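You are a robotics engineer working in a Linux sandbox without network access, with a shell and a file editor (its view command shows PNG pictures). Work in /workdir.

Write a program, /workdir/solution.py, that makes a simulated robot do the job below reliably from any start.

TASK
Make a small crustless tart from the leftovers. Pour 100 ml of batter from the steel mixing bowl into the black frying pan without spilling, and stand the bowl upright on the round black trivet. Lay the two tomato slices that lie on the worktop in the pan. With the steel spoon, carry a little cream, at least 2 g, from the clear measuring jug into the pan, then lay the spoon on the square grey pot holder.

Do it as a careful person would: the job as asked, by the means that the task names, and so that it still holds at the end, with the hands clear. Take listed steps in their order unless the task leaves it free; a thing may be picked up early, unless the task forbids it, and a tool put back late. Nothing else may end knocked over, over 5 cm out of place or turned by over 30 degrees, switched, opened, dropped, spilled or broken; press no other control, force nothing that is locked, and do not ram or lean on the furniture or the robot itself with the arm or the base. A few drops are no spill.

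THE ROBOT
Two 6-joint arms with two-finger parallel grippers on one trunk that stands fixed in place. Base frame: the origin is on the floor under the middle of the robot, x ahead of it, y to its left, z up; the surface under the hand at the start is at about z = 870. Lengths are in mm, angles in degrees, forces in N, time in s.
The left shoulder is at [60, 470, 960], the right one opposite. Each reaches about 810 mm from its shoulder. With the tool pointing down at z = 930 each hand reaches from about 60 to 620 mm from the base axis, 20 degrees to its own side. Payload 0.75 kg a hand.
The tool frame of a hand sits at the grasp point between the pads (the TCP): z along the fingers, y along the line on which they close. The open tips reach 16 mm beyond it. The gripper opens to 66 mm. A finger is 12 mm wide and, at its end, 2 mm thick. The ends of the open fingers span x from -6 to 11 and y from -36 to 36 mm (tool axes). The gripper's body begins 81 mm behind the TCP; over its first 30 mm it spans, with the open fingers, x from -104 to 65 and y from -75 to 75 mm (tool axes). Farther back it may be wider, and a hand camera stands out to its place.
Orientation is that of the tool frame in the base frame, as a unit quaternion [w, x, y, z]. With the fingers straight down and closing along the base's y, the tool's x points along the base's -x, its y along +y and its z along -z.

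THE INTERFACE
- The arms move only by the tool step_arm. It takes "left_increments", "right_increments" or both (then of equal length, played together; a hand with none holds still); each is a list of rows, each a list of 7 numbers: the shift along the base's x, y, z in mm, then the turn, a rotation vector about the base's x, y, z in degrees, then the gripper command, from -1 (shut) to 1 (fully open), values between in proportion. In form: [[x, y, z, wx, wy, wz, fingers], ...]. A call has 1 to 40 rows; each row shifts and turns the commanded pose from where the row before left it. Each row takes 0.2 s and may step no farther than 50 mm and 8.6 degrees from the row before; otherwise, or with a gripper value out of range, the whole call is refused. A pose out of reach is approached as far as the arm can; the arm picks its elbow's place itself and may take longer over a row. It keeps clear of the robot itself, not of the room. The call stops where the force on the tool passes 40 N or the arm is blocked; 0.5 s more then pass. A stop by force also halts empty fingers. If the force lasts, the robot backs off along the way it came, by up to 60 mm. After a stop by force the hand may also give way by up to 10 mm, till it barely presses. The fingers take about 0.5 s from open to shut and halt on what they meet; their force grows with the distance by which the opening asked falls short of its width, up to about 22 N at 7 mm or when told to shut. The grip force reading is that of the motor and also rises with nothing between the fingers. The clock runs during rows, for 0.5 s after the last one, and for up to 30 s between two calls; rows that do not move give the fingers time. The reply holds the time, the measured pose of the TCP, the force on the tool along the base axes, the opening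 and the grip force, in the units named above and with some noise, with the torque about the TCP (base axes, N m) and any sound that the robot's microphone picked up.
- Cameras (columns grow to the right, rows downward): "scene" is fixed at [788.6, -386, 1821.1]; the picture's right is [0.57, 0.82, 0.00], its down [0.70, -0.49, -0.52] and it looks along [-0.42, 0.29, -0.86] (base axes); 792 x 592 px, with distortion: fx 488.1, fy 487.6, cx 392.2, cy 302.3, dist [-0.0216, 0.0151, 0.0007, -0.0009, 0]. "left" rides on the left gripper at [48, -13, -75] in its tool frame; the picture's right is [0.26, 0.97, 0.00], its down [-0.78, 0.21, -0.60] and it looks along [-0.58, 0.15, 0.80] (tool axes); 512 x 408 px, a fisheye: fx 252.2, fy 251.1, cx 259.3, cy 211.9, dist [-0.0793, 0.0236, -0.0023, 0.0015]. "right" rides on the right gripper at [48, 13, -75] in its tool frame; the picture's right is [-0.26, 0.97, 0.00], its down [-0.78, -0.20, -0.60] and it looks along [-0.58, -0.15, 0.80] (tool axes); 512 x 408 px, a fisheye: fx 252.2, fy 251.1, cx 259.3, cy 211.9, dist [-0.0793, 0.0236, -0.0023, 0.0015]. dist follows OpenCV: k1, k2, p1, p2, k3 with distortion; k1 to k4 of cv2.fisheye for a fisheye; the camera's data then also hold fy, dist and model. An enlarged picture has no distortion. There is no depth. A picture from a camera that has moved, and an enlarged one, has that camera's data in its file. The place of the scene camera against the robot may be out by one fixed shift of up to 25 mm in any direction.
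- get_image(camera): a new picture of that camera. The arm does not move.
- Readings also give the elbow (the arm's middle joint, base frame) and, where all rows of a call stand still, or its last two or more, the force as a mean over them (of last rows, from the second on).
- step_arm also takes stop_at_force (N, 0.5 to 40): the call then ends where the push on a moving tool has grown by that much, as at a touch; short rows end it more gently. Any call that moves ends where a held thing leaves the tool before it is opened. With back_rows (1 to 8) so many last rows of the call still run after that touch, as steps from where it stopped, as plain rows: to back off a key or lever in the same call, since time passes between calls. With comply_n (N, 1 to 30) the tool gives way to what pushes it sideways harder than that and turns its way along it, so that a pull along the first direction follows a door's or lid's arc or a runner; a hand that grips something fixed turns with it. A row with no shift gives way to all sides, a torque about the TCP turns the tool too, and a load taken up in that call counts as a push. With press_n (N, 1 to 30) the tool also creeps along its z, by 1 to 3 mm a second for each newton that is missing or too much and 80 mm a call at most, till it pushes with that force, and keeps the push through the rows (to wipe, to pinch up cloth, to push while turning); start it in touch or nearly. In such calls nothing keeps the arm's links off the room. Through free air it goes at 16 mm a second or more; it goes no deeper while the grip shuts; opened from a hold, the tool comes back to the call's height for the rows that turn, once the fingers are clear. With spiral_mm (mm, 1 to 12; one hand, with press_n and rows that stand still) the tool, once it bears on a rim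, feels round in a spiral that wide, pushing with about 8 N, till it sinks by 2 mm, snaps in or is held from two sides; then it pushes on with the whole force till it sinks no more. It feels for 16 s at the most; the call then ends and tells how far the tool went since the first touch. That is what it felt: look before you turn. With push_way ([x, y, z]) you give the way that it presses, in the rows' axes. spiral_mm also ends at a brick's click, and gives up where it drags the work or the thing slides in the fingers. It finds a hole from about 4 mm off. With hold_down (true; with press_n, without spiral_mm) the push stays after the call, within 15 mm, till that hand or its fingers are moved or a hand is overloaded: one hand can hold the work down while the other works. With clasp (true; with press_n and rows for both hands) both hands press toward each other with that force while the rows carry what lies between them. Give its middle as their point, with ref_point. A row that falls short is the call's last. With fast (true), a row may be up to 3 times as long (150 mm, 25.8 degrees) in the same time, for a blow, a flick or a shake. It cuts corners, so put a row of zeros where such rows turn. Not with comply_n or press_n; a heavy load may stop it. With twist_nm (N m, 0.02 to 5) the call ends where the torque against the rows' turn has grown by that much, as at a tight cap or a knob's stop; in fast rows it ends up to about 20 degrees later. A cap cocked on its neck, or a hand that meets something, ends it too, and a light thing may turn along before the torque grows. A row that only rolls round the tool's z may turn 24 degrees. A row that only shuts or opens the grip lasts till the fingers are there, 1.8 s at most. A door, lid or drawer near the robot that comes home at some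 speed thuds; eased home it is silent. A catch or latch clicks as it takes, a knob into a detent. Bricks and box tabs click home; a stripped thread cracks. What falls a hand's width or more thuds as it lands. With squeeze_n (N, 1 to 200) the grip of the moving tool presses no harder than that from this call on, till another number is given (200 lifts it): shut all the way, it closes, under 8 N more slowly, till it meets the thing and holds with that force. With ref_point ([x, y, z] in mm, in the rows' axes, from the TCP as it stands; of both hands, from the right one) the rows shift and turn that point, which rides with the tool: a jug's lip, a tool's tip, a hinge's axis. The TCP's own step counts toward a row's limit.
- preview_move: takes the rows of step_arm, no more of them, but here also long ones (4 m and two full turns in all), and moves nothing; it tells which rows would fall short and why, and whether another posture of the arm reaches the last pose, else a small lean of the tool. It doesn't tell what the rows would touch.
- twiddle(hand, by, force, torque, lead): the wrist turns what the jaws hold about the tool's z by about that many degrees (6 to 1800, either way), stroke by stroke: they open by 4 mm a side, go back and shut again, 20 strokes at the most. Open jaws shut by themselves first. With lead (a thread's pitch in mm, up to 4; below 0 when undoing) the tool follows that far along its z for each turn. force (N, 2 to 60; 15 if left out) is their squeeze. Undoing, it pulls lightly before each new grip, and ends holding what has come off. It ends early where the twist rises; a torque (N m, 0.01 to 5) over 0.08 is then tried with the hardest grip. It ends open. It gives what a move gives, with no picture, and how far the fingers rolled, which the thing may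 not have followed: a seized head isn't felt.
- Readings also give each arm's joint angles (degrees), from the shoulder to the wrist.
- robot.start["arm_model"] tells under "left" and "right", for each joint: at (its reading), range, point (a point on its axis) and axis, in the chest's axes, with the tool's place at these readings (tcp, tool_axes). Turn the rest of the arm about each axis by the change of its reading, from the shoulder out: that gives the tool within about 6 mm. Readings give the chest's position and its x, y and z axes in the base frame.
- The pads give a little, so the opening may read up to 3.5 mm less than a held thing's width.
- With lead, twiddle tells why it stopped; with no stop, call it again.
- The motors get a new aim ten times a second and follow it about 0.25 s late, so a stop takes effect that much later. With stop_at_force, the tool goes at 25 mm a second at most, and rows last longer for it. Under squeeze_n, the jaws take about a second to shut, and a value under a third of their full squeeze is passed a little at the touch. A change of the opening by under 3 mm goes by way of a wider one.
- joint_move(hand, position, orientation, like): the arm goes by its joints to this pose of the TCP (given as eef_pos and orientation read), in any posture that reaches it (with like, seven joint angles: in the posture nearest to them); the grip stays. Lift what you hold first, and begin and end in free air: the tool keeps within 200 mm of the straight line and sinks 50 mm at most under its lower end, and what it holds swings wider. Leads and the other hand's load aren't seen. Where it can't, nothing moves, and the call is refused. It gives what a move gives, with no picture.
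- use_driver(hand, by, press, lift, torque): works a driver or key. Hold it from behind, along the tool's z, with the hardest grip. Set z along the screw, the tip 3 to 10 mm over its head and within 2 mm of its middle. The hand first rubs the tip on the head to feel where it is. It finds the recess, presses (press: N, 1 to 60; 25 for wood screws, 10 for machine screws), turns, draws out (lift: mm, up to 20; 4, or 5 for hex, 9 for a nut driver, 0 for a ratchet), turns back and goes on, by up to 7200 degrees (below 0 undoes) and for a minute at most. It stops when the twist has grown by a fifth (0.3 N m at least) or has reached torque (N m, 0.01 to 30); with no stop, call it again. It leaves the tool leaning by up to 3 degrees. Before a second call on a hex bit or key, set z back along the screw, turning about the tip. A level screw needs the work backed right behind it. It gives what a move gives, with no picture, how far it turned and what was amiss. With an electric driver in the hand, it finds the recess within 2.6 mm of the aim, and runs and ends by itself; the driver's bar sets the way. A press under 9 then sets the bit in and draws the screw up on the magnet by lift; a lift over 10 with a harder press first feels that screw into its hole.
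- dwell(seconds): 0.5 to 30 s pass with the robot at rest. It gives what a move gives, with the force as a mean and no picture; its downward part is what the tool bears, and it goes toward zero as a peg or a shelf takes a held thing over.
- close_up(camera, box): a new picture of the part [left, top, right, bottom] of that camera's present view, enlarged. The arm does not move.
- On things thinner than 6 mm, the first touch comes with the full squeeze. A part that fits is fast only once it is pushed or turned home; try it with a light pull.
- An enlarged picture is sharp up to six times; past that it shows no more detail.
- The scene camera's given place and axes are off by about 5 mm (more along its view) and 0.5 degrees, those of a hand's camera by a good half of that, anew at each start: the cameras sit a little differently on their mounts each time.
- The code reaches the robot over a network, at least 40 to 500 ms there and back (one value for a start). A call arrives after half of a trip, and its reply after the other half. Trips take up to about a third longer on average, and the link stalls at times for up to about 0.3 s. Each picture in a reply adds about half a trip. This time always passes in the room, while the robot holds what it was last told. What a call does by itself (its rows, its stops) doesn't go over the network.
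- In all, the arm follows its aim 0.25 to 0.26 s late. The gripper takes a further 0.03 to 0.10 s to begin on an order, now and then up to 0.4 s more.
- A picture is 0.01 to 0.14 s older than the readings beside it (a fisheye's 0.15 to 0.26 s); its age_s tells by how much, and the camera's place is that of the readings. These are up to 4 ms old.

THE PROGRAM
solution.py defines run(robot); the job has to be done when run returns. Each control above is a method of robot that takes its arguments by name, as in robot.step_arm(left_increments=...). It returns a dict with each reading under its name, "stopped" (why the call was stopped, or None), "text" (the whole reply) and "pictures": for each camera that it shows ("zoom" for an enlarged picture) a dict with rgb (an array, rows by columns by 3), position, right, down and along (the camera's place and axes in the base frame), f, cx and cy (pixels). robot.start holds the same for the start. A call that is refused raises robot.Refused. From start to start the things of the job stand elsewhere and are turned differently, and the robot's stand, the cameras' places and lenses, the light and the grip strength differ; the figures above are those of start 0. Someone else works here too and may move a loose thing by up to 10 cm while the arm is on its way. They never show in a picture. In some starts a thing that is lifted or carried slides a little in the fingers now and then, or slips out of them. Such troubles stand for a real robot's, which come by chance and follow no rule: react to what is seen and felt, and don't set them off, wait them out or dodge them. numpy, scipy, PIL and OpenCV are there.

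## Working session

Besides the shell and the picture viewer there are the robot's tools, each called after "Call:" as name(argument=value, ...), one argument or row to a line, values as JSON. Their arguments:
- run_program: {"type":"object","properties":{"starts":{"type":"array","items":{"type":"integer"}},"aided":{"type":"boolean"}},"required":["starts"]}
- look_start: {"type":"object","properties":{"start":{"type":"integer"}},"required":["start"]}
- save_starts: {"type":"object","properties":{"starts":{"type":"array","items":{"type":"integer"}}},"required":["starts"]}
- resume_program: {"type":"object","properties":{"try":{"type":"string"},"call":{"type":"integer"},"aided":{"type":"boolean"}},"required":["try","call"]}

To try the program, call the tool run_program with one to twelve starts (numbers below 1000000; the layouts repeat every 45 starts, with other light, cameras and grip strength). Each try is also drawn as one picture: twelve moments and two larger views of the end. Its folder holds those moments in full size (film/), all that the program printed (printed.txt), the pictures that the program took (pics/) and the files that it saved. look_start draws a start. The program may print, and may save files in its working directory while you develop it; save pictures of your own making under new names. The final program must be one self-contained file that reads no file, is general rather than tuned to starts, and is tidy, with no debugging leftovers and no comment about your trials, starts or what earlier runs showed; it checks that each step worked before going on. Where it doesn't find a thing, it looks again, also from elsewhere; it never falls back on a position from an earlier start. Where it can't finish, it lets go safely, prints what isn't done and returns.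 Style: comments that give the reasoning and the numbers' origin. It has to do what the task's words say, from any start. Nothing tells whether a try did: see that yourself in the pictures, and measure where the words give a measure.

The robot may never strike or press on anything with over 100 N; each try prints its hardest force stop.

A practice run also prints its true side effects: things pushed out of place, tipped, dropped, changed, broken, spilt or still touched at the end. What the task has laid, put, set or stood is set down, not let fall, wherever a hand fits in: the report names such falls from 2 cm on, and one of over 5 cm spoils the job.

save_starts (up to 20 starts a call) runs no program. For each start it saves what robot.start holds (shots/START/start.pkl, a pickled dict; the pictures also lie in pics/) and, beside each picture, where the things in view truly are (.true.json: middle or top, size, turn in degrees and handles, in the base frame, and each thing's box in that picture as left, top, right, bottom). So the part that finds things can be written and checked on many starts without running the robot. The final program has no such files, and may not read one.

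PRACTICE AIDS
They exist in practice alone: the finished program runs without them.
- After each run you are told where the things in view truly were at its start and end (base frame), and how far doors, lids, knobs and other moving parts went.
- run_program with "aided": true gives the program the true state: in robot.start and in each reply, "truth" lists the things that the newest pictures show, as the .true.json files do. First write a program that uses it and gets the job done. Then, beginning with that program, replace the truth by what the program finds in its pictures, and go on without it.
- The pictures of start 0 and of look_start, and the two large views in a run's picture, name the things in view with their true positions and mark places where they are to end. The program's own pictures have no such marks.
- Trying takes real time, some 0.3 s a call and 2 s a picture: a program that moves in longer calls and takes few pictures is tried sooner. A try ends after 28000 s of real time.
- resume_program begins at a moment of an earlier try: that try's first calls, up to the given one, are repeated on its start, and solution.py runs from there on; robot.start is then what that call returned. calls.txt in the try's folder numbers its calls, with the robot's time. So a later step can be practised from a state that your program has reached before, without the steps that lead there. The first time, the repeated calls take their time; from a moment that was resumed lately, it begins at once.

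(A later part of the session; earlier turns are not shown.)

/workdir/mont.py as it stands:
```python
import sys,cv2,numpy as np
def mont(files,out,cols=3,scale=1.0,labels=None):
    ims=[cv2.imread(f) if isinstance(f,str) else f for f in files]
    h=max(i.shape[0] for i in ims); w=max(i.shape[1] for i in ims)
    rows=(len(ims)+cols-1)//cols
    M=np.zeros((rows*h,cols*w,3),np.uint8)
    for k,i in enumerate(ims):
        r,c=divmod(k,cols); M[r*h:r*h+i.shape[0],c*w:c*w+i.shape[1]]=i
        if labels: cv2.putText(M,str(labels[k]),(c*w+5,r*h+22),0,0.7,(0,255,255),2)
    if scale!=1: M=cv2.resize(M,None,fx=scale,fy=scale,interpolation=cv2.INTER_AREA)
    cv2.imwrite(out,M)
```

View /workdir/v/a.png

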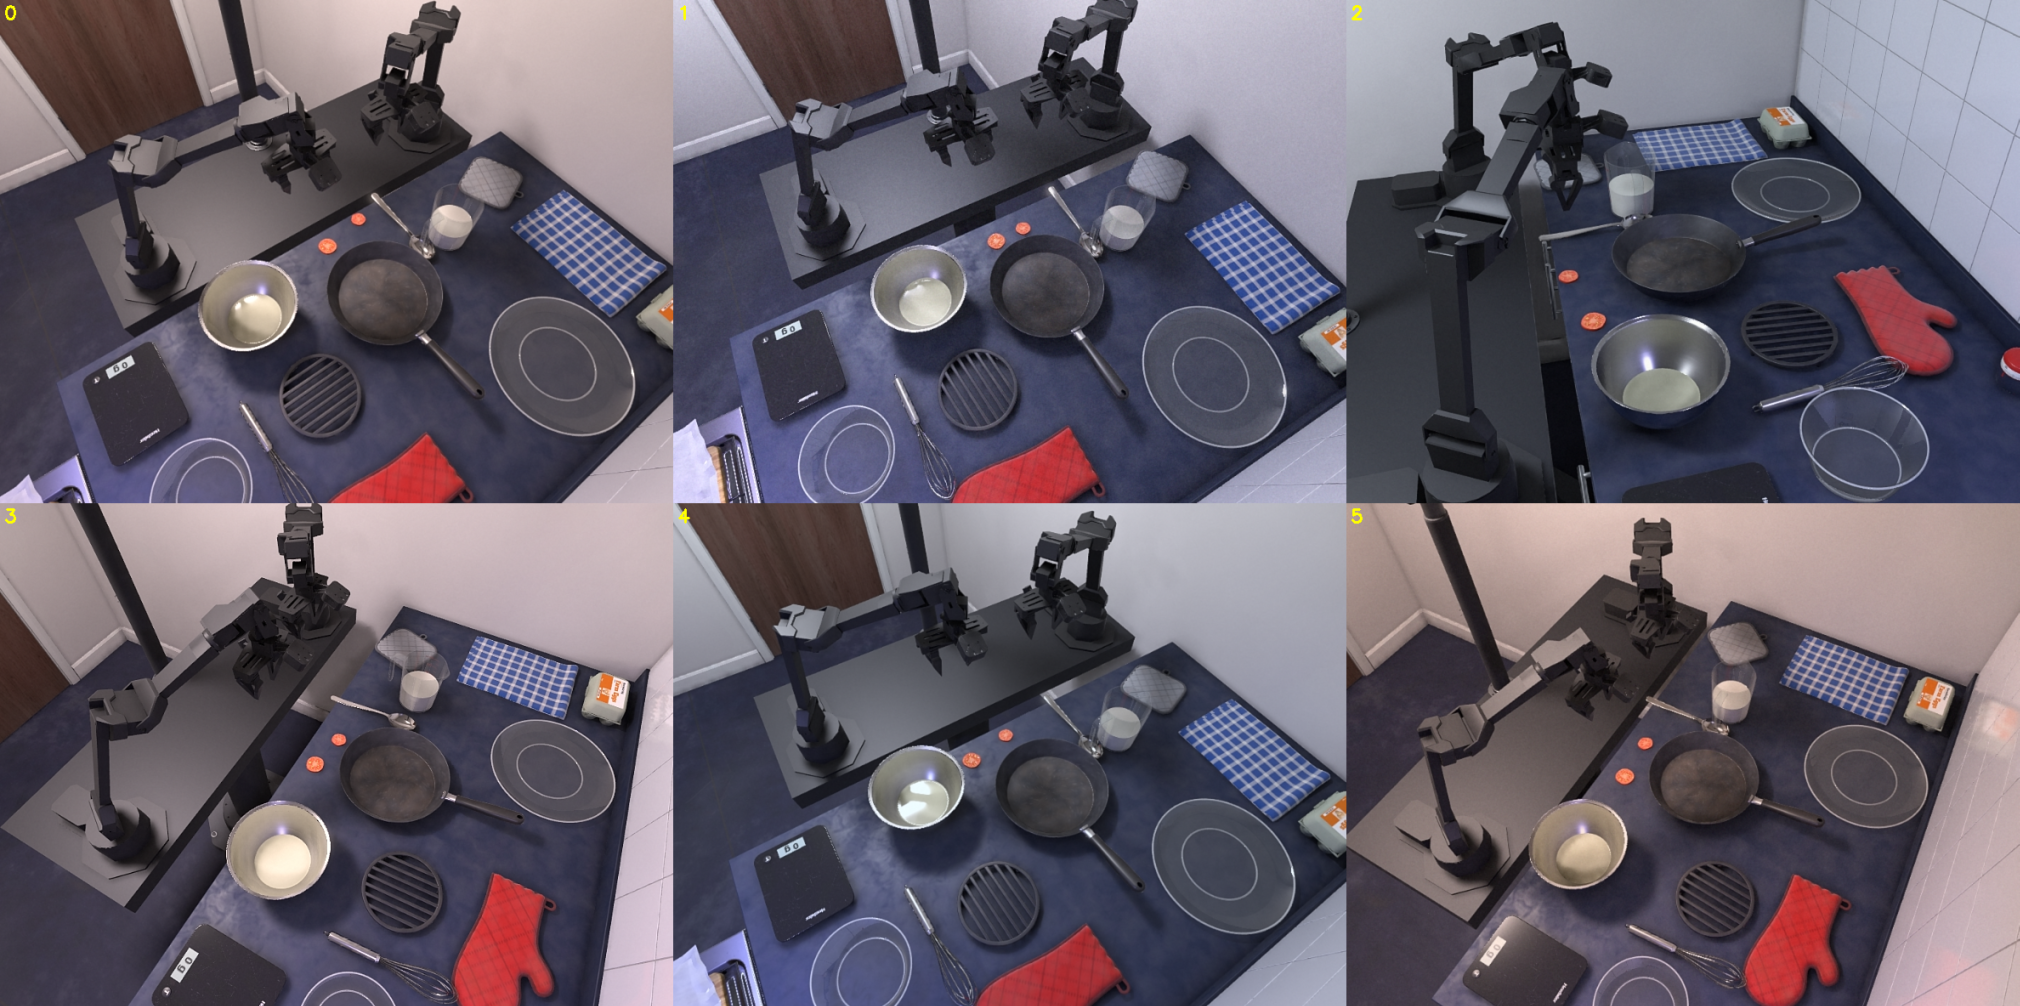

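View /workdir/v/b.png

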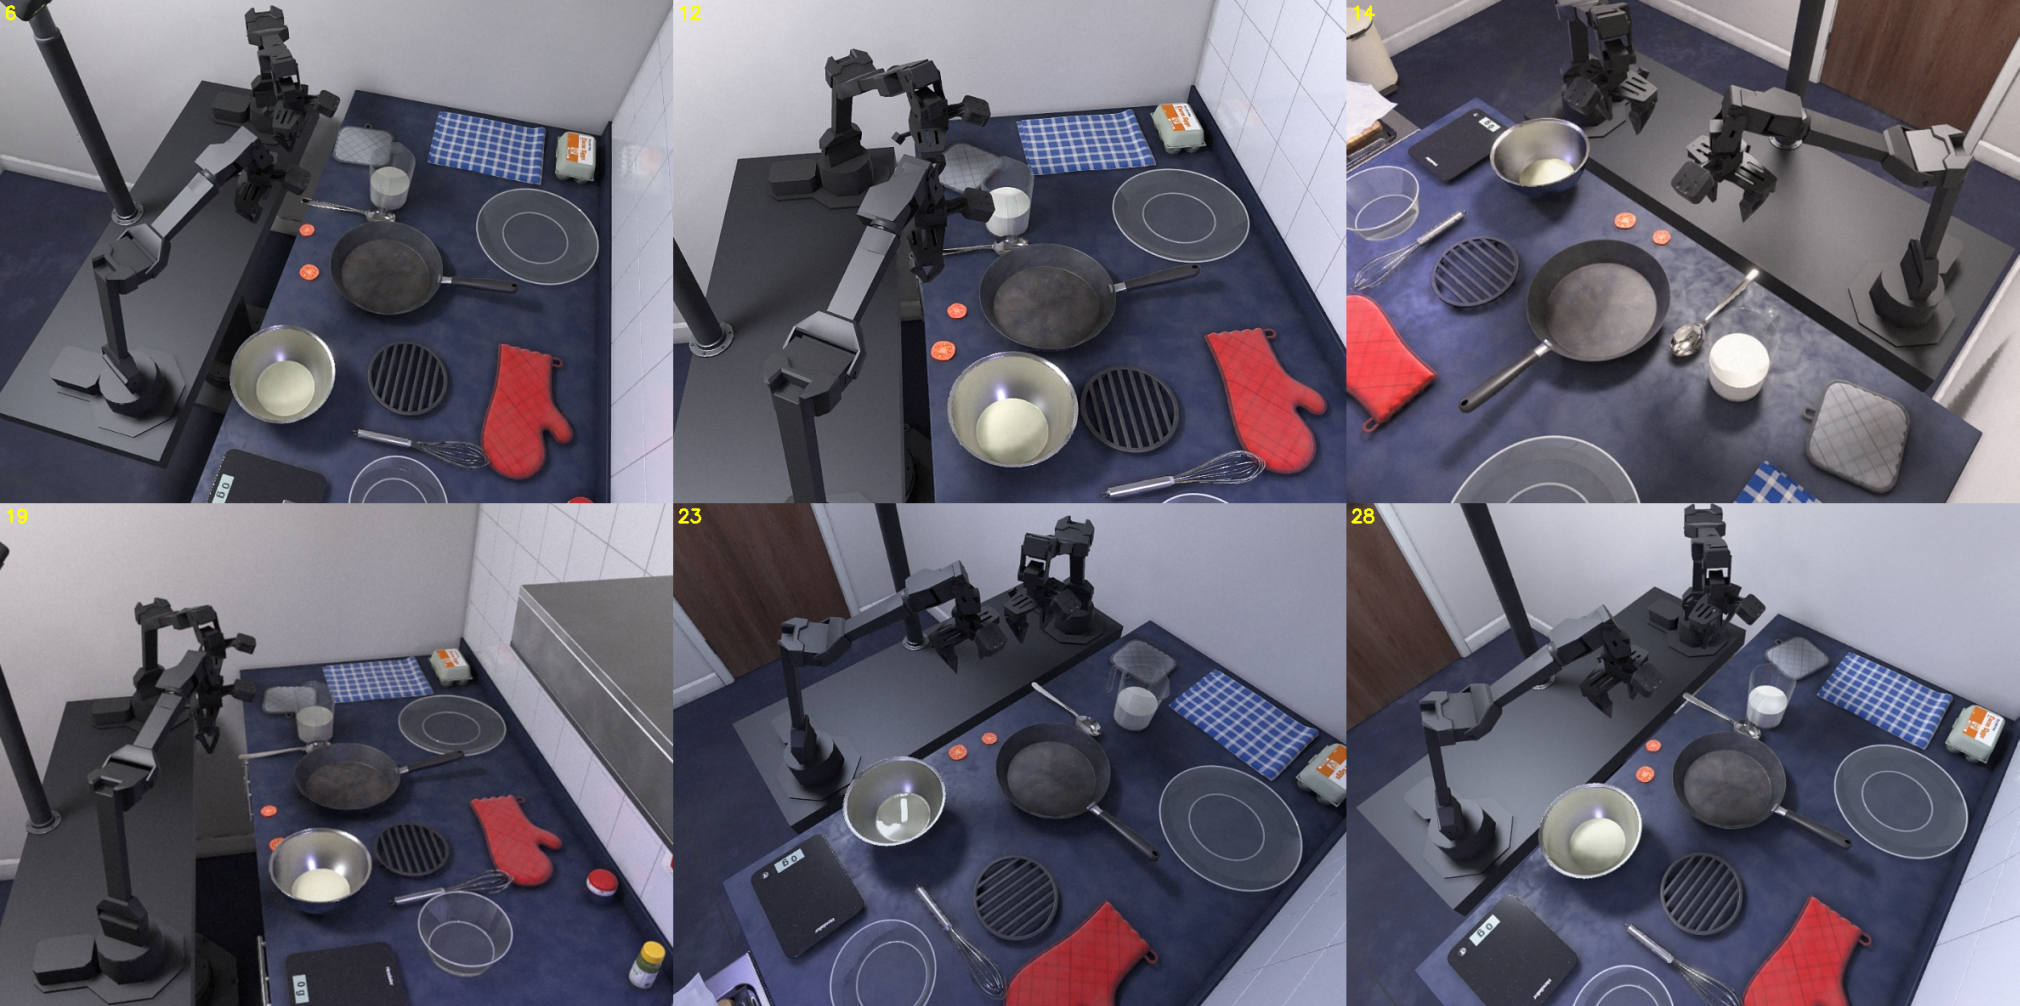

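```bash
cd /workdir && cat > solution.py <<'E'
import numpy as np, cv2, time, pickle
def run(robot):
    s=robot.start
    print(s.keys())
    print([m for m in dir(robot) if not m.startswith('_')])
    print(s.get('truth'))
    def cu(cam,box,name):
        t=time.time()
        r=robot.close_up(camera=cam,box=box)
        p=r['pictures']['zoom']
        print(name,time.time()-t,r.keys(),{a:(b if a!='rgb' else b.shape) for a,b in p.items()})
        cv2.imwrite(name+'.png',p['rgb'][:,:,::-1])
    cu('scene',[430,200,580,312],'z_spoon')
    cu('scene',[220,300,370,420],'z_bowl')
    cu('left',[190,50,330,250],'z_lspoon')
    cu('left',[200,170,360,310],'z_ljug')
    t=time.time()
    r=robot.step_arm(left_increments=[[10,0,0,0,0,0,1]]*3)
    print(time.time()-t,r.keys(),r['pictures'].keys()); print(r['text'])
    t=time.time()
    r=robot.get_image(camera='left')
    print(time.time()-t,r.keys(),r['pictures'].keys()); print(r['text'])
    r=robot.preview_move(left_increments=[[100,0,0,0,0,0,1],[600,0,0,0,0,0,1]])
    print(r)
    r=robot.dwell(seconds=1)
    print(r['text'])
E
```

```text
(no output)
```

Call:
run_program(
  starts=[0],
  aided=true,
)

```text
start 0: the program ran to its end; ended at 3 s after 8 calls; force stops 0; side effects: none; picture: runs/004_start0/film.png
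truly, at the start (base frame, mm): steel mixing bowl middle [363.0, -321.0, 922.0], turned -89.0 degrees; frying pan middle [578.0, -30.0, 913.0], turned 0.0 degrees; trivet middle [600.0, -290.0, 879.0], turned -90.0 degrees; tomato slice middle [286.0, -58.0, 873.0], turned -126.0 degrees; tomato slice middle [261.0, 63.0, 873.0], turned -21.0 degrees; steel spoon middle [344.0, 146.0, 881.0], turned -1.0 degrees; measuring jug middle [440.0, 216.0, 942.0], turned -90.0 degrees; pot holder middle [387.0, 471.0, 876.0], turned -67.0 degrees
truly, at the end (base frame, mm): steel mixing bowl middle [363.0, -321.0, 922.0], turned -89.0 degrees; frying pan middle [578.0, -30.0, 913.0], turned 0.0 degrees; trivet middle [600.0, -290.0, 879.0], turned -90.0 degrees; tomato slice middle [286.0, -58.0, 873.0], turned -126.0 degrees; tomato slice middle [261.0, 63.0, 873.0], turned -21.0 degrees; steel spoon middle [344.0, 146.0, 881.0], turned -1.0 degrees; measuring jug middle [440.0, 216.0, 942.0], turned -90.0 degrees; pot holder middle [387.0, 471.0, 876.0], turned -67.0 degrees
ruth', 'pictures']) dict_keys(['left'])
taken
{'stopped': None, 'text': 'left hand would fall short: row 1, 2 (row 1: joint 5 at its end (1 is at the shoulder); short by 4.0 mm and 0.0 degrees; no clear posture reaches the last pose from here)', 'left hand would fall short': 'row 1, 2 (row 1: joint 5 at its end (1 is at the shoulder); short by 4.0 mm and 0.0 degrees; no clear posture reaches the last pose from here)', 'truth': [{'name': 'steel mixing bowl', 'centre': [363.0, -321.0, 922.0], 'size': [220.0, 217.0, 105.0], 'yaw': -89.0, 'tilt': 0, 'foot_top_z': [870.0, 975.0]}, {'name': 'frying pan', 'centre': [578.0, -30.0, 913.0], 'size': [456.0, 280.0, 86.0], 'yaw': 0.0, 'tilt': 0, 'foot_top_z':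 [870.0, 956.0], 'handles': [[737.0, -30.0, 934.0]]}, {'name': 'trivet', 'centre': [600.0, -290.0, 879.0], 'size': [180.0, 180.0, 18.0], 'yaw': -90.0, 'tilt': 0, 'foot_top_z': [870.0, 888.0]}, {'name': 'tomato slice', 'centre': [286.0, -58.0, 873.0], 'size': [48.0, 48.0, 5.0], 'yaw': -126.0, 'tilt': 0, 'foot_top_z': [870.0, 875.0]}, {'name': 'tomato slice', 'centre': [261.0, 63.0, 873.0], 'size': [40.0, 40.0, 5.0], 'yaw': -21.0, 'tilt': 0, 'foot_top_z': [870.0, 875.0]}, {'name': 'steel spoon', 'centre': [344.0, 146.0, 881.0], 'size': [268.0, 57.0, 21.0], 'yaw': -1.0, 'tilt': 17, 'foot_top_z': [862.0, 901.0], 'handles': [[307.0, 147.0, 881.0]]}, {'name': 'measuring jug', 'centre': [440.0, 216.0, 942.0], 'size': [173.0, 120.0, 145.0], 'yaw': -90.0, 'tilt': 0, 'foot_top_z': [870.0, 1015.0], 'handles': [[440.0, 135.0, 950.0]]}, {'name': 'pot holder', 'centre': [387.0, 471.0, 876.0], 'size': [162.0, 171.0, 12.0], 'yaw': -67.0, 'tilt': 0, 'foot_top_z': [870.0, 882.0]}], 'pictures': {}}
time: 3.2
left_eef_pos: [286.8, 135.6, 1145.0]
left_orientation: [-0.001, 0.0, 1.0, 0.002]
left_contact_force: [-9.8, 13.6, -13.2]
left_mean force: [-11.01, 14.56, -13.65]
left_moment: [-0.2, -0.17, 0.0]
left_gripper_width: 66.1
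left_finger_force: 0.0
left_joint angles: [55.9, 12.7, 0.0, 56.8, 0.0, 110.8, 55.8]
left_elbow: [130.0, 367.0, 1239.8]
right_eef_pos: [272.1, -102.7, 1142.6]
right_orientation: [-0.002, -0.001, 1.0, -0.005]
right_contact_force: [-4.7, -8.7, -7.9]
right_mean force: [-4.83, -9.12, -8.56]
right_moment: [0.39, -0.15, 0.04]
right_gripper_width: 66.1
right_finger_force: 0.1
right_joint angles: [60.1, 17.9, 0.0, 49.5, -0.1, 113.2, 59.8]
right_elbow: [134.1, -340.9, 1227.1]
chest position: [-0.2, -0.1, 960.0]
chest axes: [[1.0, 0.0, 0.0], [0.0, 1.0, 0.0], [0.0, 0.0, 1.0]]
```

```bash
cd /workdir && ls -R runs/004_start0 | head -60; cat runs/004_start0/calls.txt; cut -c1-1200 runs/004_start0/printed.txt | head -40; python3 -c "
from mont import mont
mont([f'runs/004_start0/z_{s}.png' for s in ('spoon','bowl','lspoon','ljug')],'v/a.png',2)"
```

```text
runs/004_start0:
calls.txt
film
film.png
pics
printed.txt
solution.py
z_bowl.png
z_ljug.png
z_lspoon.png
z_spoon.png

runs/004_start0/film:
00_0s.png
01_0s.png
02_0s.png
03_0s.png
04_0s.png
05_0s.png
06_3s.png
07_3s.png
08_3s.png
09_3s.png
10_3s.png
11_3s.png

runs/004_start0/pics:
000_left.json
000_left.png
000_right.json
000_right.png
000_scene.json
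000_scene.png
001_zoom.json
001_zoom.png
002_zoom.json
002_zoom.png
003_zoom.json
003_zoom.png
004_zoom.json
004_zoom.png
006_left.json
006_left.png
1 0.1 s close_up
2 0.2 s close_up
3 0.3 s close_up
4 0.3 s close_up
5 1.5 s step_arm
6 1.6 s get_image
7 1.6 s preview_move
8 3.2 s dwell
dict_keys(['stopped', 'text', 'time', 'left_eef_pos', 'left_orientation', 'left_contact_force', 'left_moment', 'left_gripper_width', 'left_finger_force', 'left_joint angles', 'left_elbow', 'right_eef_pos', 'right_orientation', 'right_contact_force', 'right_moment', 'right_gripper_width', 'right_finger_force', 'right_joint angles', 'right_elbow', 'chest position', 'chest axes', 'truth', 'pictures', 'arm_model'])
['Refused', 'start']
[{'name': 'steel mixing bowl', 'centre': [363.0, -321.0, 922.0], 'size': [220.0, 217.0, 105.0], 'yaw': -89.0, 'tilt': 0, 'foot_top_z': [870.0, 975.0]}, {'name': 'frying pan', 'centre': [578.0, -30.0, 913.0], 'size': [456.0, 280.0, 86.0], 'yaw': 0.0, 'tilt': 0, 'foot_top_z': [870.0, 956.0], 'handles': [[737.0, -30.0, 934.0]]}, {'name': 'trivet', 'centre': [600.0, -290.0, 879.0], 'size': [180.0, 180.0, 18.0], 'yaw': -90.0, 'tilt': 0, 'foot_top_z': [870.0, 888.0]}, {'name': 'tomato slice', 'centre': [286.0, -58.0, 873.0], 'size': [48.0, 48.0, 5.0], 'yaw': -126.0, 'tilt': 0, 'foot_top_z': [870.0, 875.0]}, {'name': 'tomato slice', 'centre': [261.0, 63.0, 873.0], 'size': [40.0, 40.0, 5.0], 'yaw': -21.0, 'tilt': 0, 'foot_top_z': [870.0, 875.0]}, {'name': 'steel spoon', 'centre': [344.0, 146.0, 881.0], 'size': [268.0, 57.0, 21.0], 'yaw': -1.0, 'tilt': 17, 'foot_top_z': [862.0, 901.0], 'handles': [[307.0, 147.0, 881.0]]}, {'name': 'measuring jug', 'centre': [440.0, 216.0, 942.0], 'size': [173.0, 120.0, 145.0], 'yaw': -90.0, 'tilt': 0, 'foot_top_z': [870.0, 1015.0], 'handles':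 [[440.0, 135.0, 950.0]]}, {'name': 'pot holder', 'centre': [387.0, 471.0, 876.0], 'size': [162.0, 171.0, 12.0], 'yaw
z_spoon 1.8237862586975098 dict_keys(['stopped', 'text', '5.22 times; it has an f, cx and cy of its own', 'truth', 'pictures']) {'position': array([ 788.6, -386. , 1821.1]), 'right': array([0.5705, 0.8213, 0.    ]), 'down': array([ 0.7037, -0.4888, -0.5156]), 'along': array([-0.4235,  0.2941, -0.8568]), 'f': 2545.7, 'cx': -194.7, 'cy': 536.7, 'age_s': 0.092, 'rgb': (588, 792, 3)}
z_bowl 1.268805742263794 dict_keys(['stopped', 'text', '4.88 times; it has an f, cx and cy of its own', 'truth', 'pictures']) {'position': array([ 788.6, -386. , 1821.1]), 'right': array([0.5705, 0.8213, 0.    ]), 'down': array([ 0.7037, -0.4888, -0.5156]), 'along': array([-0.4235,  0.2941, -0.8568]), 'f': 2382.1, 'cx': 871.3, 'cy': 11.2, 'age_s': 0.092, 'rgb': (588, 792, 3)}
z_lspoon 1.075195550918579 dict_keys(['stopped', 'text', '2.08 times; it has an f, cx and cy of its own', 'truth', 'pictures']) {'position': array([ 210.7,  120.3, 1217.4]), 'right': array([-0.255 ,  0.9668,  0.0109]), 'down': array([0.7784, 0.1986, 0.5955]), 'along': array([ 0.5737,  0.1605, -0.8033]), 'f': 523.4, 'cx': 253.8, 'cy': 428.8, 'age_s': 0.216, 'rgb': (512, 512, 3)}
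z_ljug 1.0041296482086182 dict_keys(['stopped', 'text', '2.83 times; it has an f, cx and cy of its own', 'truth', 'pictures']) {'position': array([ 210.7,  120.3, 1217.4]), 'right': array([-0.255 ,  0.9668,  0.011 ]), 'down': array([0.7784, 0.1986, 0.5955]), 'along': array([ 0.5737,  0.1605, -0.8033]), 'f': 713.3, 'cx': 183.7, 'cy': 159.8, 'age_s': 0.23, 'rgb': (512, 512, 3)}
1.8232412338256836 dict_keys(['stopped', 'text', 'time', 'left_eef_pos', 'left_orientation', 'left_contact_force', 'left_moment', 'left_gripper_width', 'left_finger_force', 'left_joint angles', 'left_elbow', 'right_eef_pos', 'right_orientation', 'right_contact_force', 'right_moment', 'right_gripper_width', 'right_finger_force', 'right_joint angles', 'right_elbow', "left joints allow a turn about the tool's z of", 'chest position', 'chest axes', 'truth', 'pictures']) dict_keys([])
time: 1.5
left_eef_pos: [286.4, 135.5, 1144.7]
left_orientation: [-0.001, 0.0, 1.0, 0.003]
left_contact_force: [-11.0, 15.5, -14.7]
left_moment: [-0.24, -0.2, 0.07]
left_gripper_width: 66.1
left_finger_force: 0.0
left_joint angles: [56.0, 12.7, 0.0, 56.9, 0.0, 110.8, 55.9]
left_elbow: [129.2, 367.1, 1240.0]
right_eef_pos: [272.1, -102.8, 1142.4]
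right_orientation: [-0.002, -0.001, 1.0, -0.005]
right_contact_force: [-5.5, -9.9, -9.0]
right_moment: [0.38, -0.18, 0.05]
right_gripper_width: 66.1
right_finger_force: 0.1
right_joint angles: [60.1, 17.9, 0.0, 49.6, -0.1, 113.2, 59.8]
right_elbow: [134.1, -340.9, 1227.1]
left joints allow a turn about the tool's z of: [230.0, -120.0]
chest position: [-0.2, -0.1, 960.0]
chest axes: [[1.0, 0.0, 0.0], [0.0, 1.0, 0.0], [0.0, 0.0, 1.0]]
1.212843656539917 dict_keys(['stopped', 'text', 'taken', 'truth', 'pictures']) dict_keys(['left'])
taken
{'stopped': None, 'text': 'left hand would fall short: row 1, 2 (row 1: joint 5 at its end (1 is at the shoulder); short by 4.0 mm and 0.0 degrees; no clear posture reaches the last pose from here)', 'left hand would fall short': 'row 1, 2 (row 1: joint 5 at its end (1 is at the shoulder); short by 4.0 mm and 0.0 degrees; no clear posture reaches the last pose from here)', 'truth': [{'name': 'steel mixing bowl', 'centre': [363.0, -321.0, 922.0], 'size': [220.0, 217.0, 105.0], 'yaw': -89.0, 'tilt': 0, 'foot_top_z': [870.0, 975.0]}, {'name': 'frying pan', 'centre': [578.0, -30.0, 913.0], 'size': [456.0, 280.0, 86.0], 'yaw': 0.0, 'tilt': 0, 'foot_top_z': [870.0, 956.0], 'handles': [[737.0, -30.0, 934.0]]}, {'name': 'trivet', 'centre': [600.0, -290.0, 879.0], 'size': [180.0, 180.0, 18.0], 'yaw': -90.0, 'tilt': 0, 'foot_top_z': [870.0, 888.0]}, {'name': 'tomato slice', 'centre': [286.0, -58.0, 873.0], 'size': [48.0, 48.0, 5.0], 'yaw': -126.0, 'tilt': 0, 'foot_top_z': [870.0, 875.0]}, {'name': 'tomato slice', 'centre': [261.0, 63.0, 873.0], 'size': [40.0, 40.0, 5.0], 'yaw': -21.0, 'tilt': 0, 'foot_top_z': [870.0, 875.0]}, {'name': 'steel spoon', 'centre': [344.0, 146.0, 881.0], 'size': [
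time: 3.2
left_eef_pos: [286.8, 135.6, 1145.0]
left_orientation: [-0.001, 0.0, 1.0, 0.002]
left_contact_force: [-9.8, 13.6, -13.2]
left_mean force: [-11.01, 14.56, -13.65]
left_moment: [-0.2, -0.17, 0.0]
left_gripper_width: 66.1
left_finger_force: 0.0
left_joint angles: [55.9, 12.7, 0.0, 56.8, 0.0, 110.8, 55.8]
```

View /workdir/v/a.png

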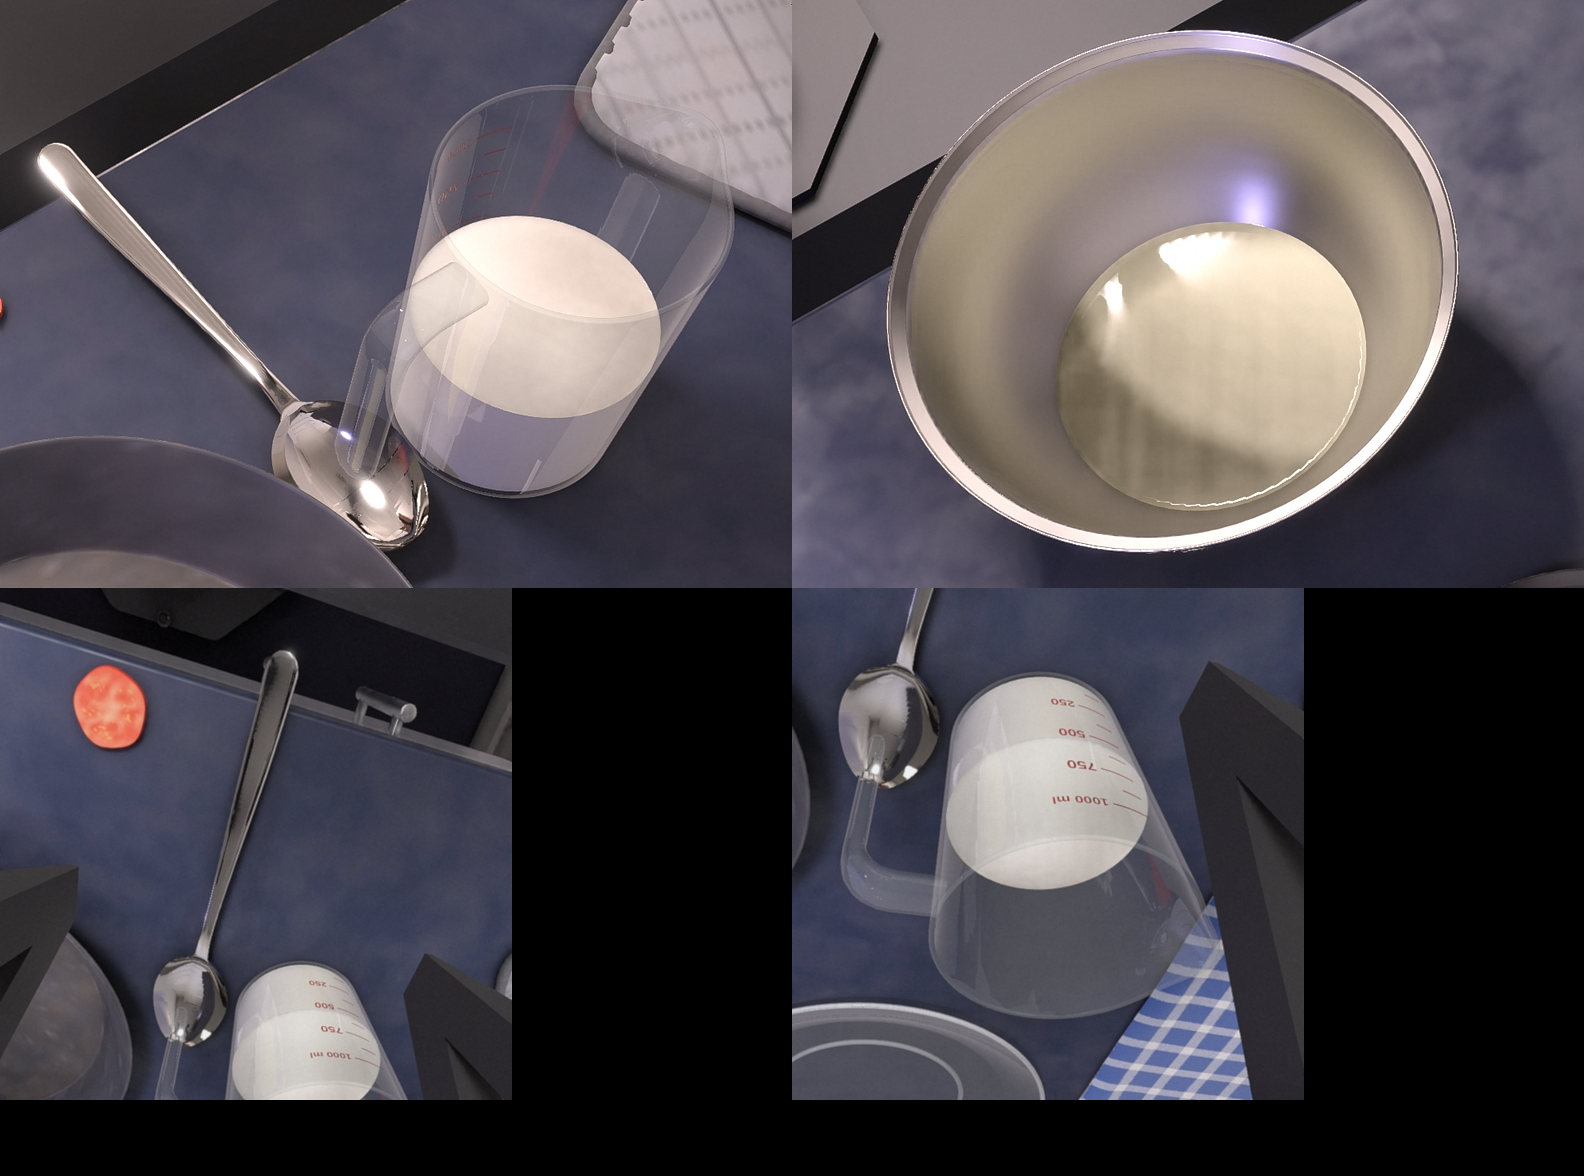

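View /workdir/runs/004_start0/film.png

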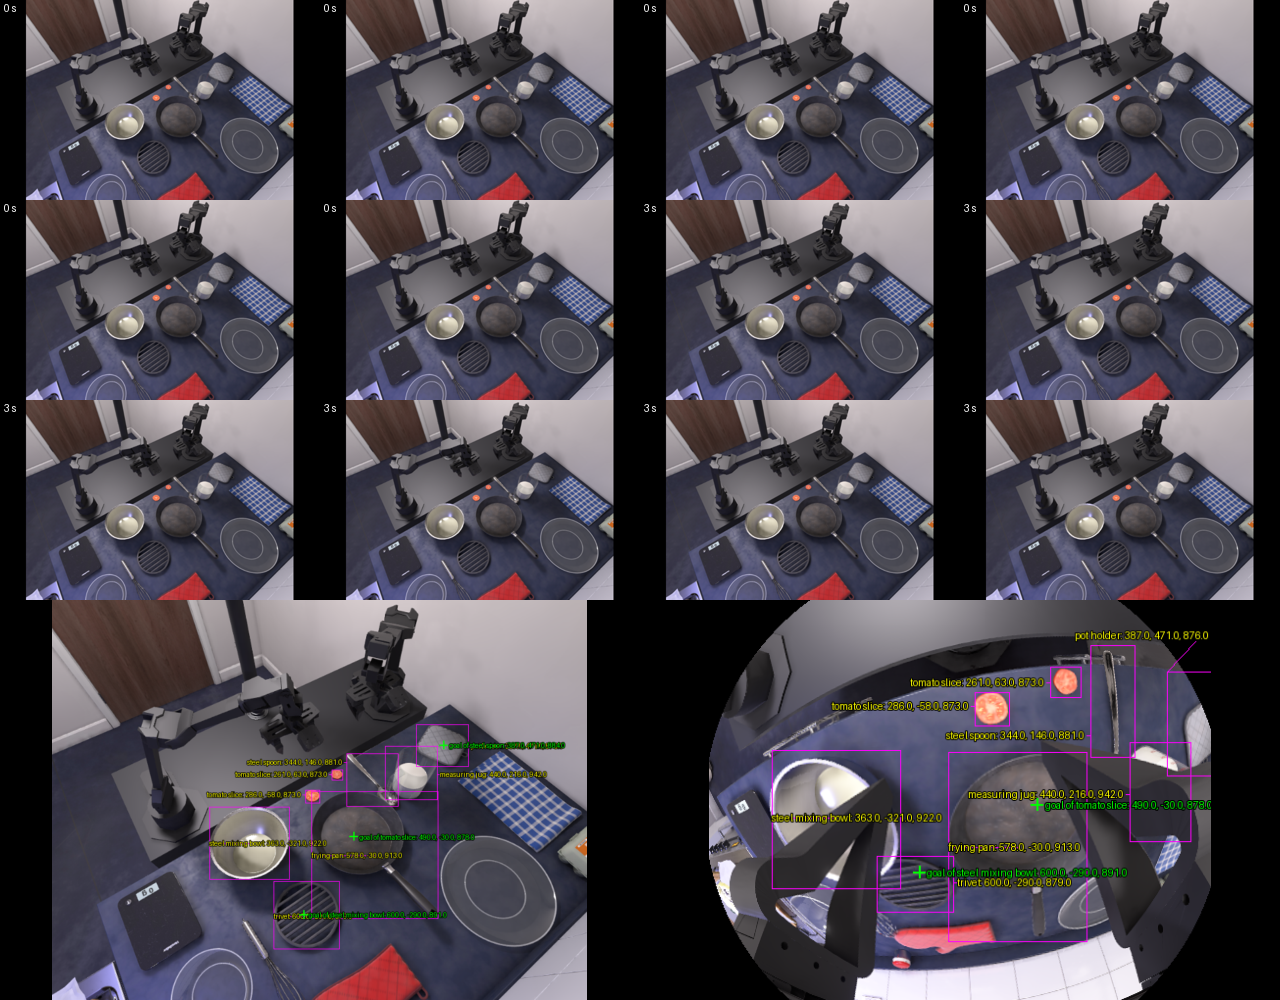

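```bash
cd /workdir && mkdir -p src && cat > src/geom.py <<'E'
import numpy as np, cv2
from scipy.spatial.transform import Rotation as Rot
from scipy.optimize import least_squares
from scipy import ndimage

def unit(v):
    v=np.asarray(v,float); return v/np.linalg.norm(v,axis=-1,keepdims=True)
def turn(axis,deg):
    return Rot.from_rotvec(unit(axis)*np.radians(deg)).as_matrix()
def rotvec(R): return np.degrees(Rot.from_matrix(R).as_rotvec())
def from_rotvec(v): return Rot.from_rotvec(np.radians(v)).as_matrix()
def from_quat(q): return Rot.from_quat([q[1],q[2],q[3],q[0]]).as_matrix()

class View:
    def __init__(s,pic):
        s.rgb=pic['rgb']; s.p=np.array(pic['position'],float)
        u,_,vt=np.linalg.svd(np.array([pic['right'],pic['down'],pic['along']],float).T); s.R=u@vt
        s.f=np.array([pic['f'],pic.get('fy',pic['f'])]); s.c=np.array([pic['cx'],pic['cy']])
        s.model=pic.get('model'); s.k=np.array(pic.get('dist',np.zeros(5)),float)
    def project(s,P):
        return s.pixel((np.asarray(P,float)-s.p)@s.R)
    def pixel(s,q):
        k=s.k
        if s.model=='fisheye':
            r=np.hypot(q[...,0],q[...,1])+1e-9; t=np.arctan2(r,q[...,2]); t2=t*t
            xy=q[...,:2]*(t*(1+t2*(k[0]+t2*(k[1]+t2*(k[2]+t2*k[3]))))/r)[...,None]
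        else:
            xy=s.distort(q[...,:2]/np.maximum(q[...,2:],1e-6))
        return xy*s.f+s.c
    def distort(s,xy):
        k=s.k; x,y=xy[...,0],xy[...,1]; r2=x*x+y*y; g=1+r2*(k[0]+r2*(k[1]+r2*k[4]))
        return np.stack([x*g+2*k[2]*x*y+k[3]*(r2+2*x*x),y*g+k[2]*(r2+2*y*y)+2*k[3]*x*y],-1)
    def ray(s,uv):
        d=(np.asarray(uv,float)-s.c)/s.f; k=s.k
        if s.model=='fisheye':
            r=np.linalg.norm(d,axis=-1)+1e-9; t=r.copy()
            for _ in range(12):
                t2=t*t; t=r/(1+t2*(k[0]+t2*(k[1]+t2*(k[2]+t2*k[3]))))
            q=np.concatenate([d*(np.sin(t)/r)[...,None],np.cos(t)[...,None]],-1)
        else:
            xy=d.copy()
            for _ in range(12): xy=xy+d-s.distort(xy)
            q=unit(np.concatenate([xy,np.ones_like(xy[...,:1])],-1))
        return q@s.R.T
    def on_level(s,uv,z):
        d=s.ray(uv); return s.p+d*((z-s.p[2])/d[...,2:])
    def plan(s,x0,x1,y0,y1,z,step):
        X,Y=np.meshgrid(np.arange(x0,x1,step),np.arange(y0,y1,step),indexing='ij')
        uv=s.project(np.stack([X,Y,np.full_like(X,z,dtype=float)],-1)).astype(np.float32)
        return cv2.remap(s.rgb,uv[...,0],uv[...,1],cv2.INTER_LINEAR)
E
cat > dev.py <<'E'
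import sys,json,pickle,glob,os
sys.path.insert(0,'/workdir/src')
from geom import *
from mont import mont
np.set_printoptions(precision=2,suppress=True,linewidth=180)
def start(s): return pickle.load(open(f'/workdir/shots/{s}/start.pkl','rb'))
def truth(s):
    t=json.load(open(f'/workdir/shots/{s%45}/pics/000_scene.true.json'))['things']
    d={}
    for x in t:
        n=x['name'].split()[-1]
        if n=='slice': n='big' if x['size'][0]>44 else 'small'
        d[n]=x
    return d
def loadpic(path):
    path=path.replace('.png','')
    j=json.load(open(path+'.json')); j['rgb']=cv2.imread(path+'.png')[:,:,::-1].copy(); return j
def save(n,rgb): cv2.imwrite(n,np.ascontiguousarray(rgb[:,:,::-1]) if rgb.ndim==3 else rgb)
E
python3 - <<'E'
from dev import *
for s in range(0,60,2):
    st=start(s); T=truth(s); out=[]
    for cam in ('scene','left','right'):
        v=View(st['pictures'][cam]); im=v.rgb.astype(float)
        m=((im[...,0]>1.35*im[...,1])&(im[...,0]>1.4*im[...,2])&(im[...,0]>110)).astype(np.uint8)
        m=cv2.morphologyEx(m,cv2.MORPH_CLOSE,np.ones((3,3)))
        m=ndimage.binary_fill_holes(m).astype(np.uint8)
        n,l,stt,c=cv2.connectedComponentsWithStats(m)
        P=np.array([v.on_level(c[i],874) for i in range(1,n) if stt[i,4]>40])
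        for k in ('big','small'):
            d=P[:,:2]-T[k]['centre'][:2]; out.append(d[np.argmin(np.linalg.norm(d,axis=1))].round())
    p=st['pictures']
    print(s,*out,p['scene']['f'],p['scene']['rgb'].shape[:2],p['left']['f'],p['left']['rgb'].shape[:2],p['left'].get('model'), (from_quat(st['left_orientation']).T@(p['left']['position']-st['left_eef_pos'])).round())
E
```

```text
0 [-4.  3.] [-5.  5.] [  5. -10.] [ 4. -9.] [ 23. -17.] [ 24. -20.] 488.1 (592, 792) 252.2 (408, 512) fisheye [ 48. -12. -75.]
2 [-13.  19.] [-14.  21.] [-21.  14.] [-9.  2.] [-5. -4.] [ 0. -5.] 786.2 (592, 792) 252.2 (408, 512) fisheye [ 48. -13. -74.]
4 [-0. -9.] [-0. -7.] [-5. -2.] [-4. -2.] [-9. 14.] [-7. 13.] 479.0 (592, 792) 252.2 (408, 512) fisheye [ 49. -12. -75.]
6 [-5.  5.] [-4.  6.] [-19.  -4.] [-16.  -3.] [  1. -17.] [  2. -20.] 676.8 (592, 792) 252.2 (408, 512) fisheye [ 49. -13. -74.]
8 [-17.  -4.] [-18.  -3.] [5. 6.] [8. 5.] [-3. -5.] [-2. -6.] 508.7 (592, 792) 252.2 (408, 512) fisheye [ 48. -12. -75.]
10 [-5.  3.] [-5.  3.] [-7. 12.] [-4.  8.] [ 12. -16.] [  9. -18.] 684.2 (592, 792) 252.2 (408, 512) fisheye [ 48. -12. -74.]
12 [-6. -3.] [-6. -3.] [-17. -31.] [-12. -28.] [14. -2.] [  9. -23.] 776.9 (592, 792) 252.2 (408, 512) fisheye [ 48. -13. -75.]
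14 [-17. -14.] [-18. -12.] [  5. -18.] [  1. -15.] [3. 0.] [12. -1.] 661.8 (592, 792) 252.2 (408, 512) fisheye [ 48. -13. -74.]
16 [-8. -5.] [-8. -5.] [ 3. 10.] [0. 6.] [471. -85.] [ 506. -224.] 684.3 (592, 792) 252.2 (408, 512) fisheye [ 49. -13. -74.]
18 [-14.   9.] [-14.  10.] [ 7. 35.] [14. 23.] [ -4. -15.] [ -8. -17.] 745.4 (592, 792) 252.2 (408, 512) fisheye [ 48. -13. -75.]
20 [-22.   6.] [-24.   7.] [-15.  -2.] [ 0. -1.] [ 5. -8.] [ 10. -11.] 784.0 (592, 792) 252.2 (408, 512) fisheye [ 48. -13. -74.]
22 [12.  0.] [14.  2.] [33. 11.] [16.  4.] [-21. 191.] [-13. -23.] 535.4 (592, 792) 252.2 (408, 512) fisheye [ 48. -13. -74.]
24 [10.  3.] [11.  3.] [-34.  -7.] [-45.  -8.] [-11.  -6.] [  4. -29.] 518.6 (592, 792) 252.2 (408, 512) fisheye [ 48. -13. -75.]
26 [-19.  11.] [-22.  15.] [ 18. -29.] [  0. -22.] [ 4. -4.] [ -3. -10.] 468.0 (592, 792) 252.2 (408, 512) fisheye [ 48. -13. -74.]
28 [-3. 14.] [-5. 14.] [ -7. -23.] [ -7. -18.] [ 473. -118.] [ 515. -201.] 494.7 (592, 792) 252.2 (408, 512) fisheye [ 49. -13. -74.]
30 [0. 8.] [0. 9.] [ 6. -1.] [ 4. -4.] [ 20. -28.] [ 18. -37.] 530.6 (592, 792) 252.2 (408, 512) fisheye [ 49. -13. -75.]
32 [1. 2.] [-0.  3.] [ -4. -17.] [ -8. -14.] [-5.  8.] [-2.  5.] 684.0 (592, 792) 252.2 (408, 512) fisheye [ 49. -13. -75.]
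34 [-11.  20.] [-11.  22.] [-8.  9.] [-6.  7.] [6. 1.] [7. 1.] 505.7 (592, 792) 252.2 (408, 512) fisheye [ 49. -13. -74.]
36 [-2. 21.] [-3. 23.] [-6.  6.] [-5.  3.] [-18.   1.] [-16.   1.] 580.5 (592, 792) 252.2 (408, 512) fisheye [ 48. -13. -74.]
38 [-3. 10.] [-3. 12.] [ 5. -1.] [ 8. -1.] [ 12. -10.] [ 15. -11.] 469.0 (592, 792) 252.2 (408, 512) fisheye [ 49. -13. -75.]
40 [-2. 17.] [-1. 19.] [8. 5.] [-2. -1.] [-6. -7.] [ -26. -195.] 650.1 (592, 792) 252.2 (408, 512) fisheye [ 48. -13. -75.]
42 [  7. -13.] [  8. -13.] [-5. -6.] [-5. -6.] [-9. 14.] [-10.  14.] 501.5 (592, 792) 252.2 (408, 512) fisheye [ 48. -12. -75.]
44 [ 0. -2.] [ 0. -2.] [ 4. 13.] [ 0. 11.] [11. -2.] [12. -6.] 515.1 (592, 792) 252.2 (408, 512) fisheye [ 48. -12. -74.]
46 [-10.  -0.] [-10.   1.] [-3. 13.] [-3. 12.] [  1. -11.] [-2. -9.] 466.6 (592, 792) 252.2 (408, 512) fisheye [ 48. -12. -74.]
48 [-13.  19.] [-15.  21.] [-18.   1.] [-20.   9.] [-7. 13.] [-26. -89.] 568.9 (592, 792) 252.2 (408, 512) fisheye [ 48. -13. -74.]
50 [-6. -3.] [-5. -3.] [-16. -15.] [-11. -13.] [ -0. -22.] [ -4. -24.] 499.6 (592, 792) 252.2 (408, 512) fisheye [ 48. -13. -75.]
52 [ 1. -1.] [-0. -1.] [-10. -10.] [-7.  5.] [ 2. -7.] [ 7. -7.] 473.0 (592, 792) 252.2 (408, 512) fisheye [ 48. -13. -74.]
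54 [2. 7.] [2. 8.] [  9. -12.] [  8. -11.] [ 5. 11.] [ 2. 10.] 505.2 (592, 792) 252.2 (408, 512) fisheye [ 49. -13. -75.]
56 [-31.  28.] [-32.  31.] [-21.   6.] [-16.   4.] [ -5. -12.] [ -6. -15.] 565.1 (592, 792) 252.2 (408, 512) fisheye [ 48. -13. -75.]
58 [-11.  -9.] [-12.  -8.] [11. 19.] [10. 15.] [  5. -11.] [  5. -12.] 478.3 (592, 792) 252.2 (408, 512) fisheye [ 48. -12. -74.]
```

```bash
cd /workdir && python3 - <<'E'
from dev import *
ims=[];L=(2,9,14,19,20,31,36,39,48,56)
for s in L:
    v=View(start(s)['pictures']['scene'])
    ims.append(v.plan(150,950,-700,700,875,2.0)[:,:,::-1])
mont(ims[:9],'v/a.png',3,0.95,L)
ims=[]
for s in (1,3,12,14):
    ims.append(start(s)['pictures']['left']['rgb'][:,:,::-1])
for s in (1,3,12,14):
    ims.append(start(s)['pictures']['right']['rgb'][:,:,::-1])
mont(ims,'v/b.png',4,0.97)
E
```

```text
(no output)
```

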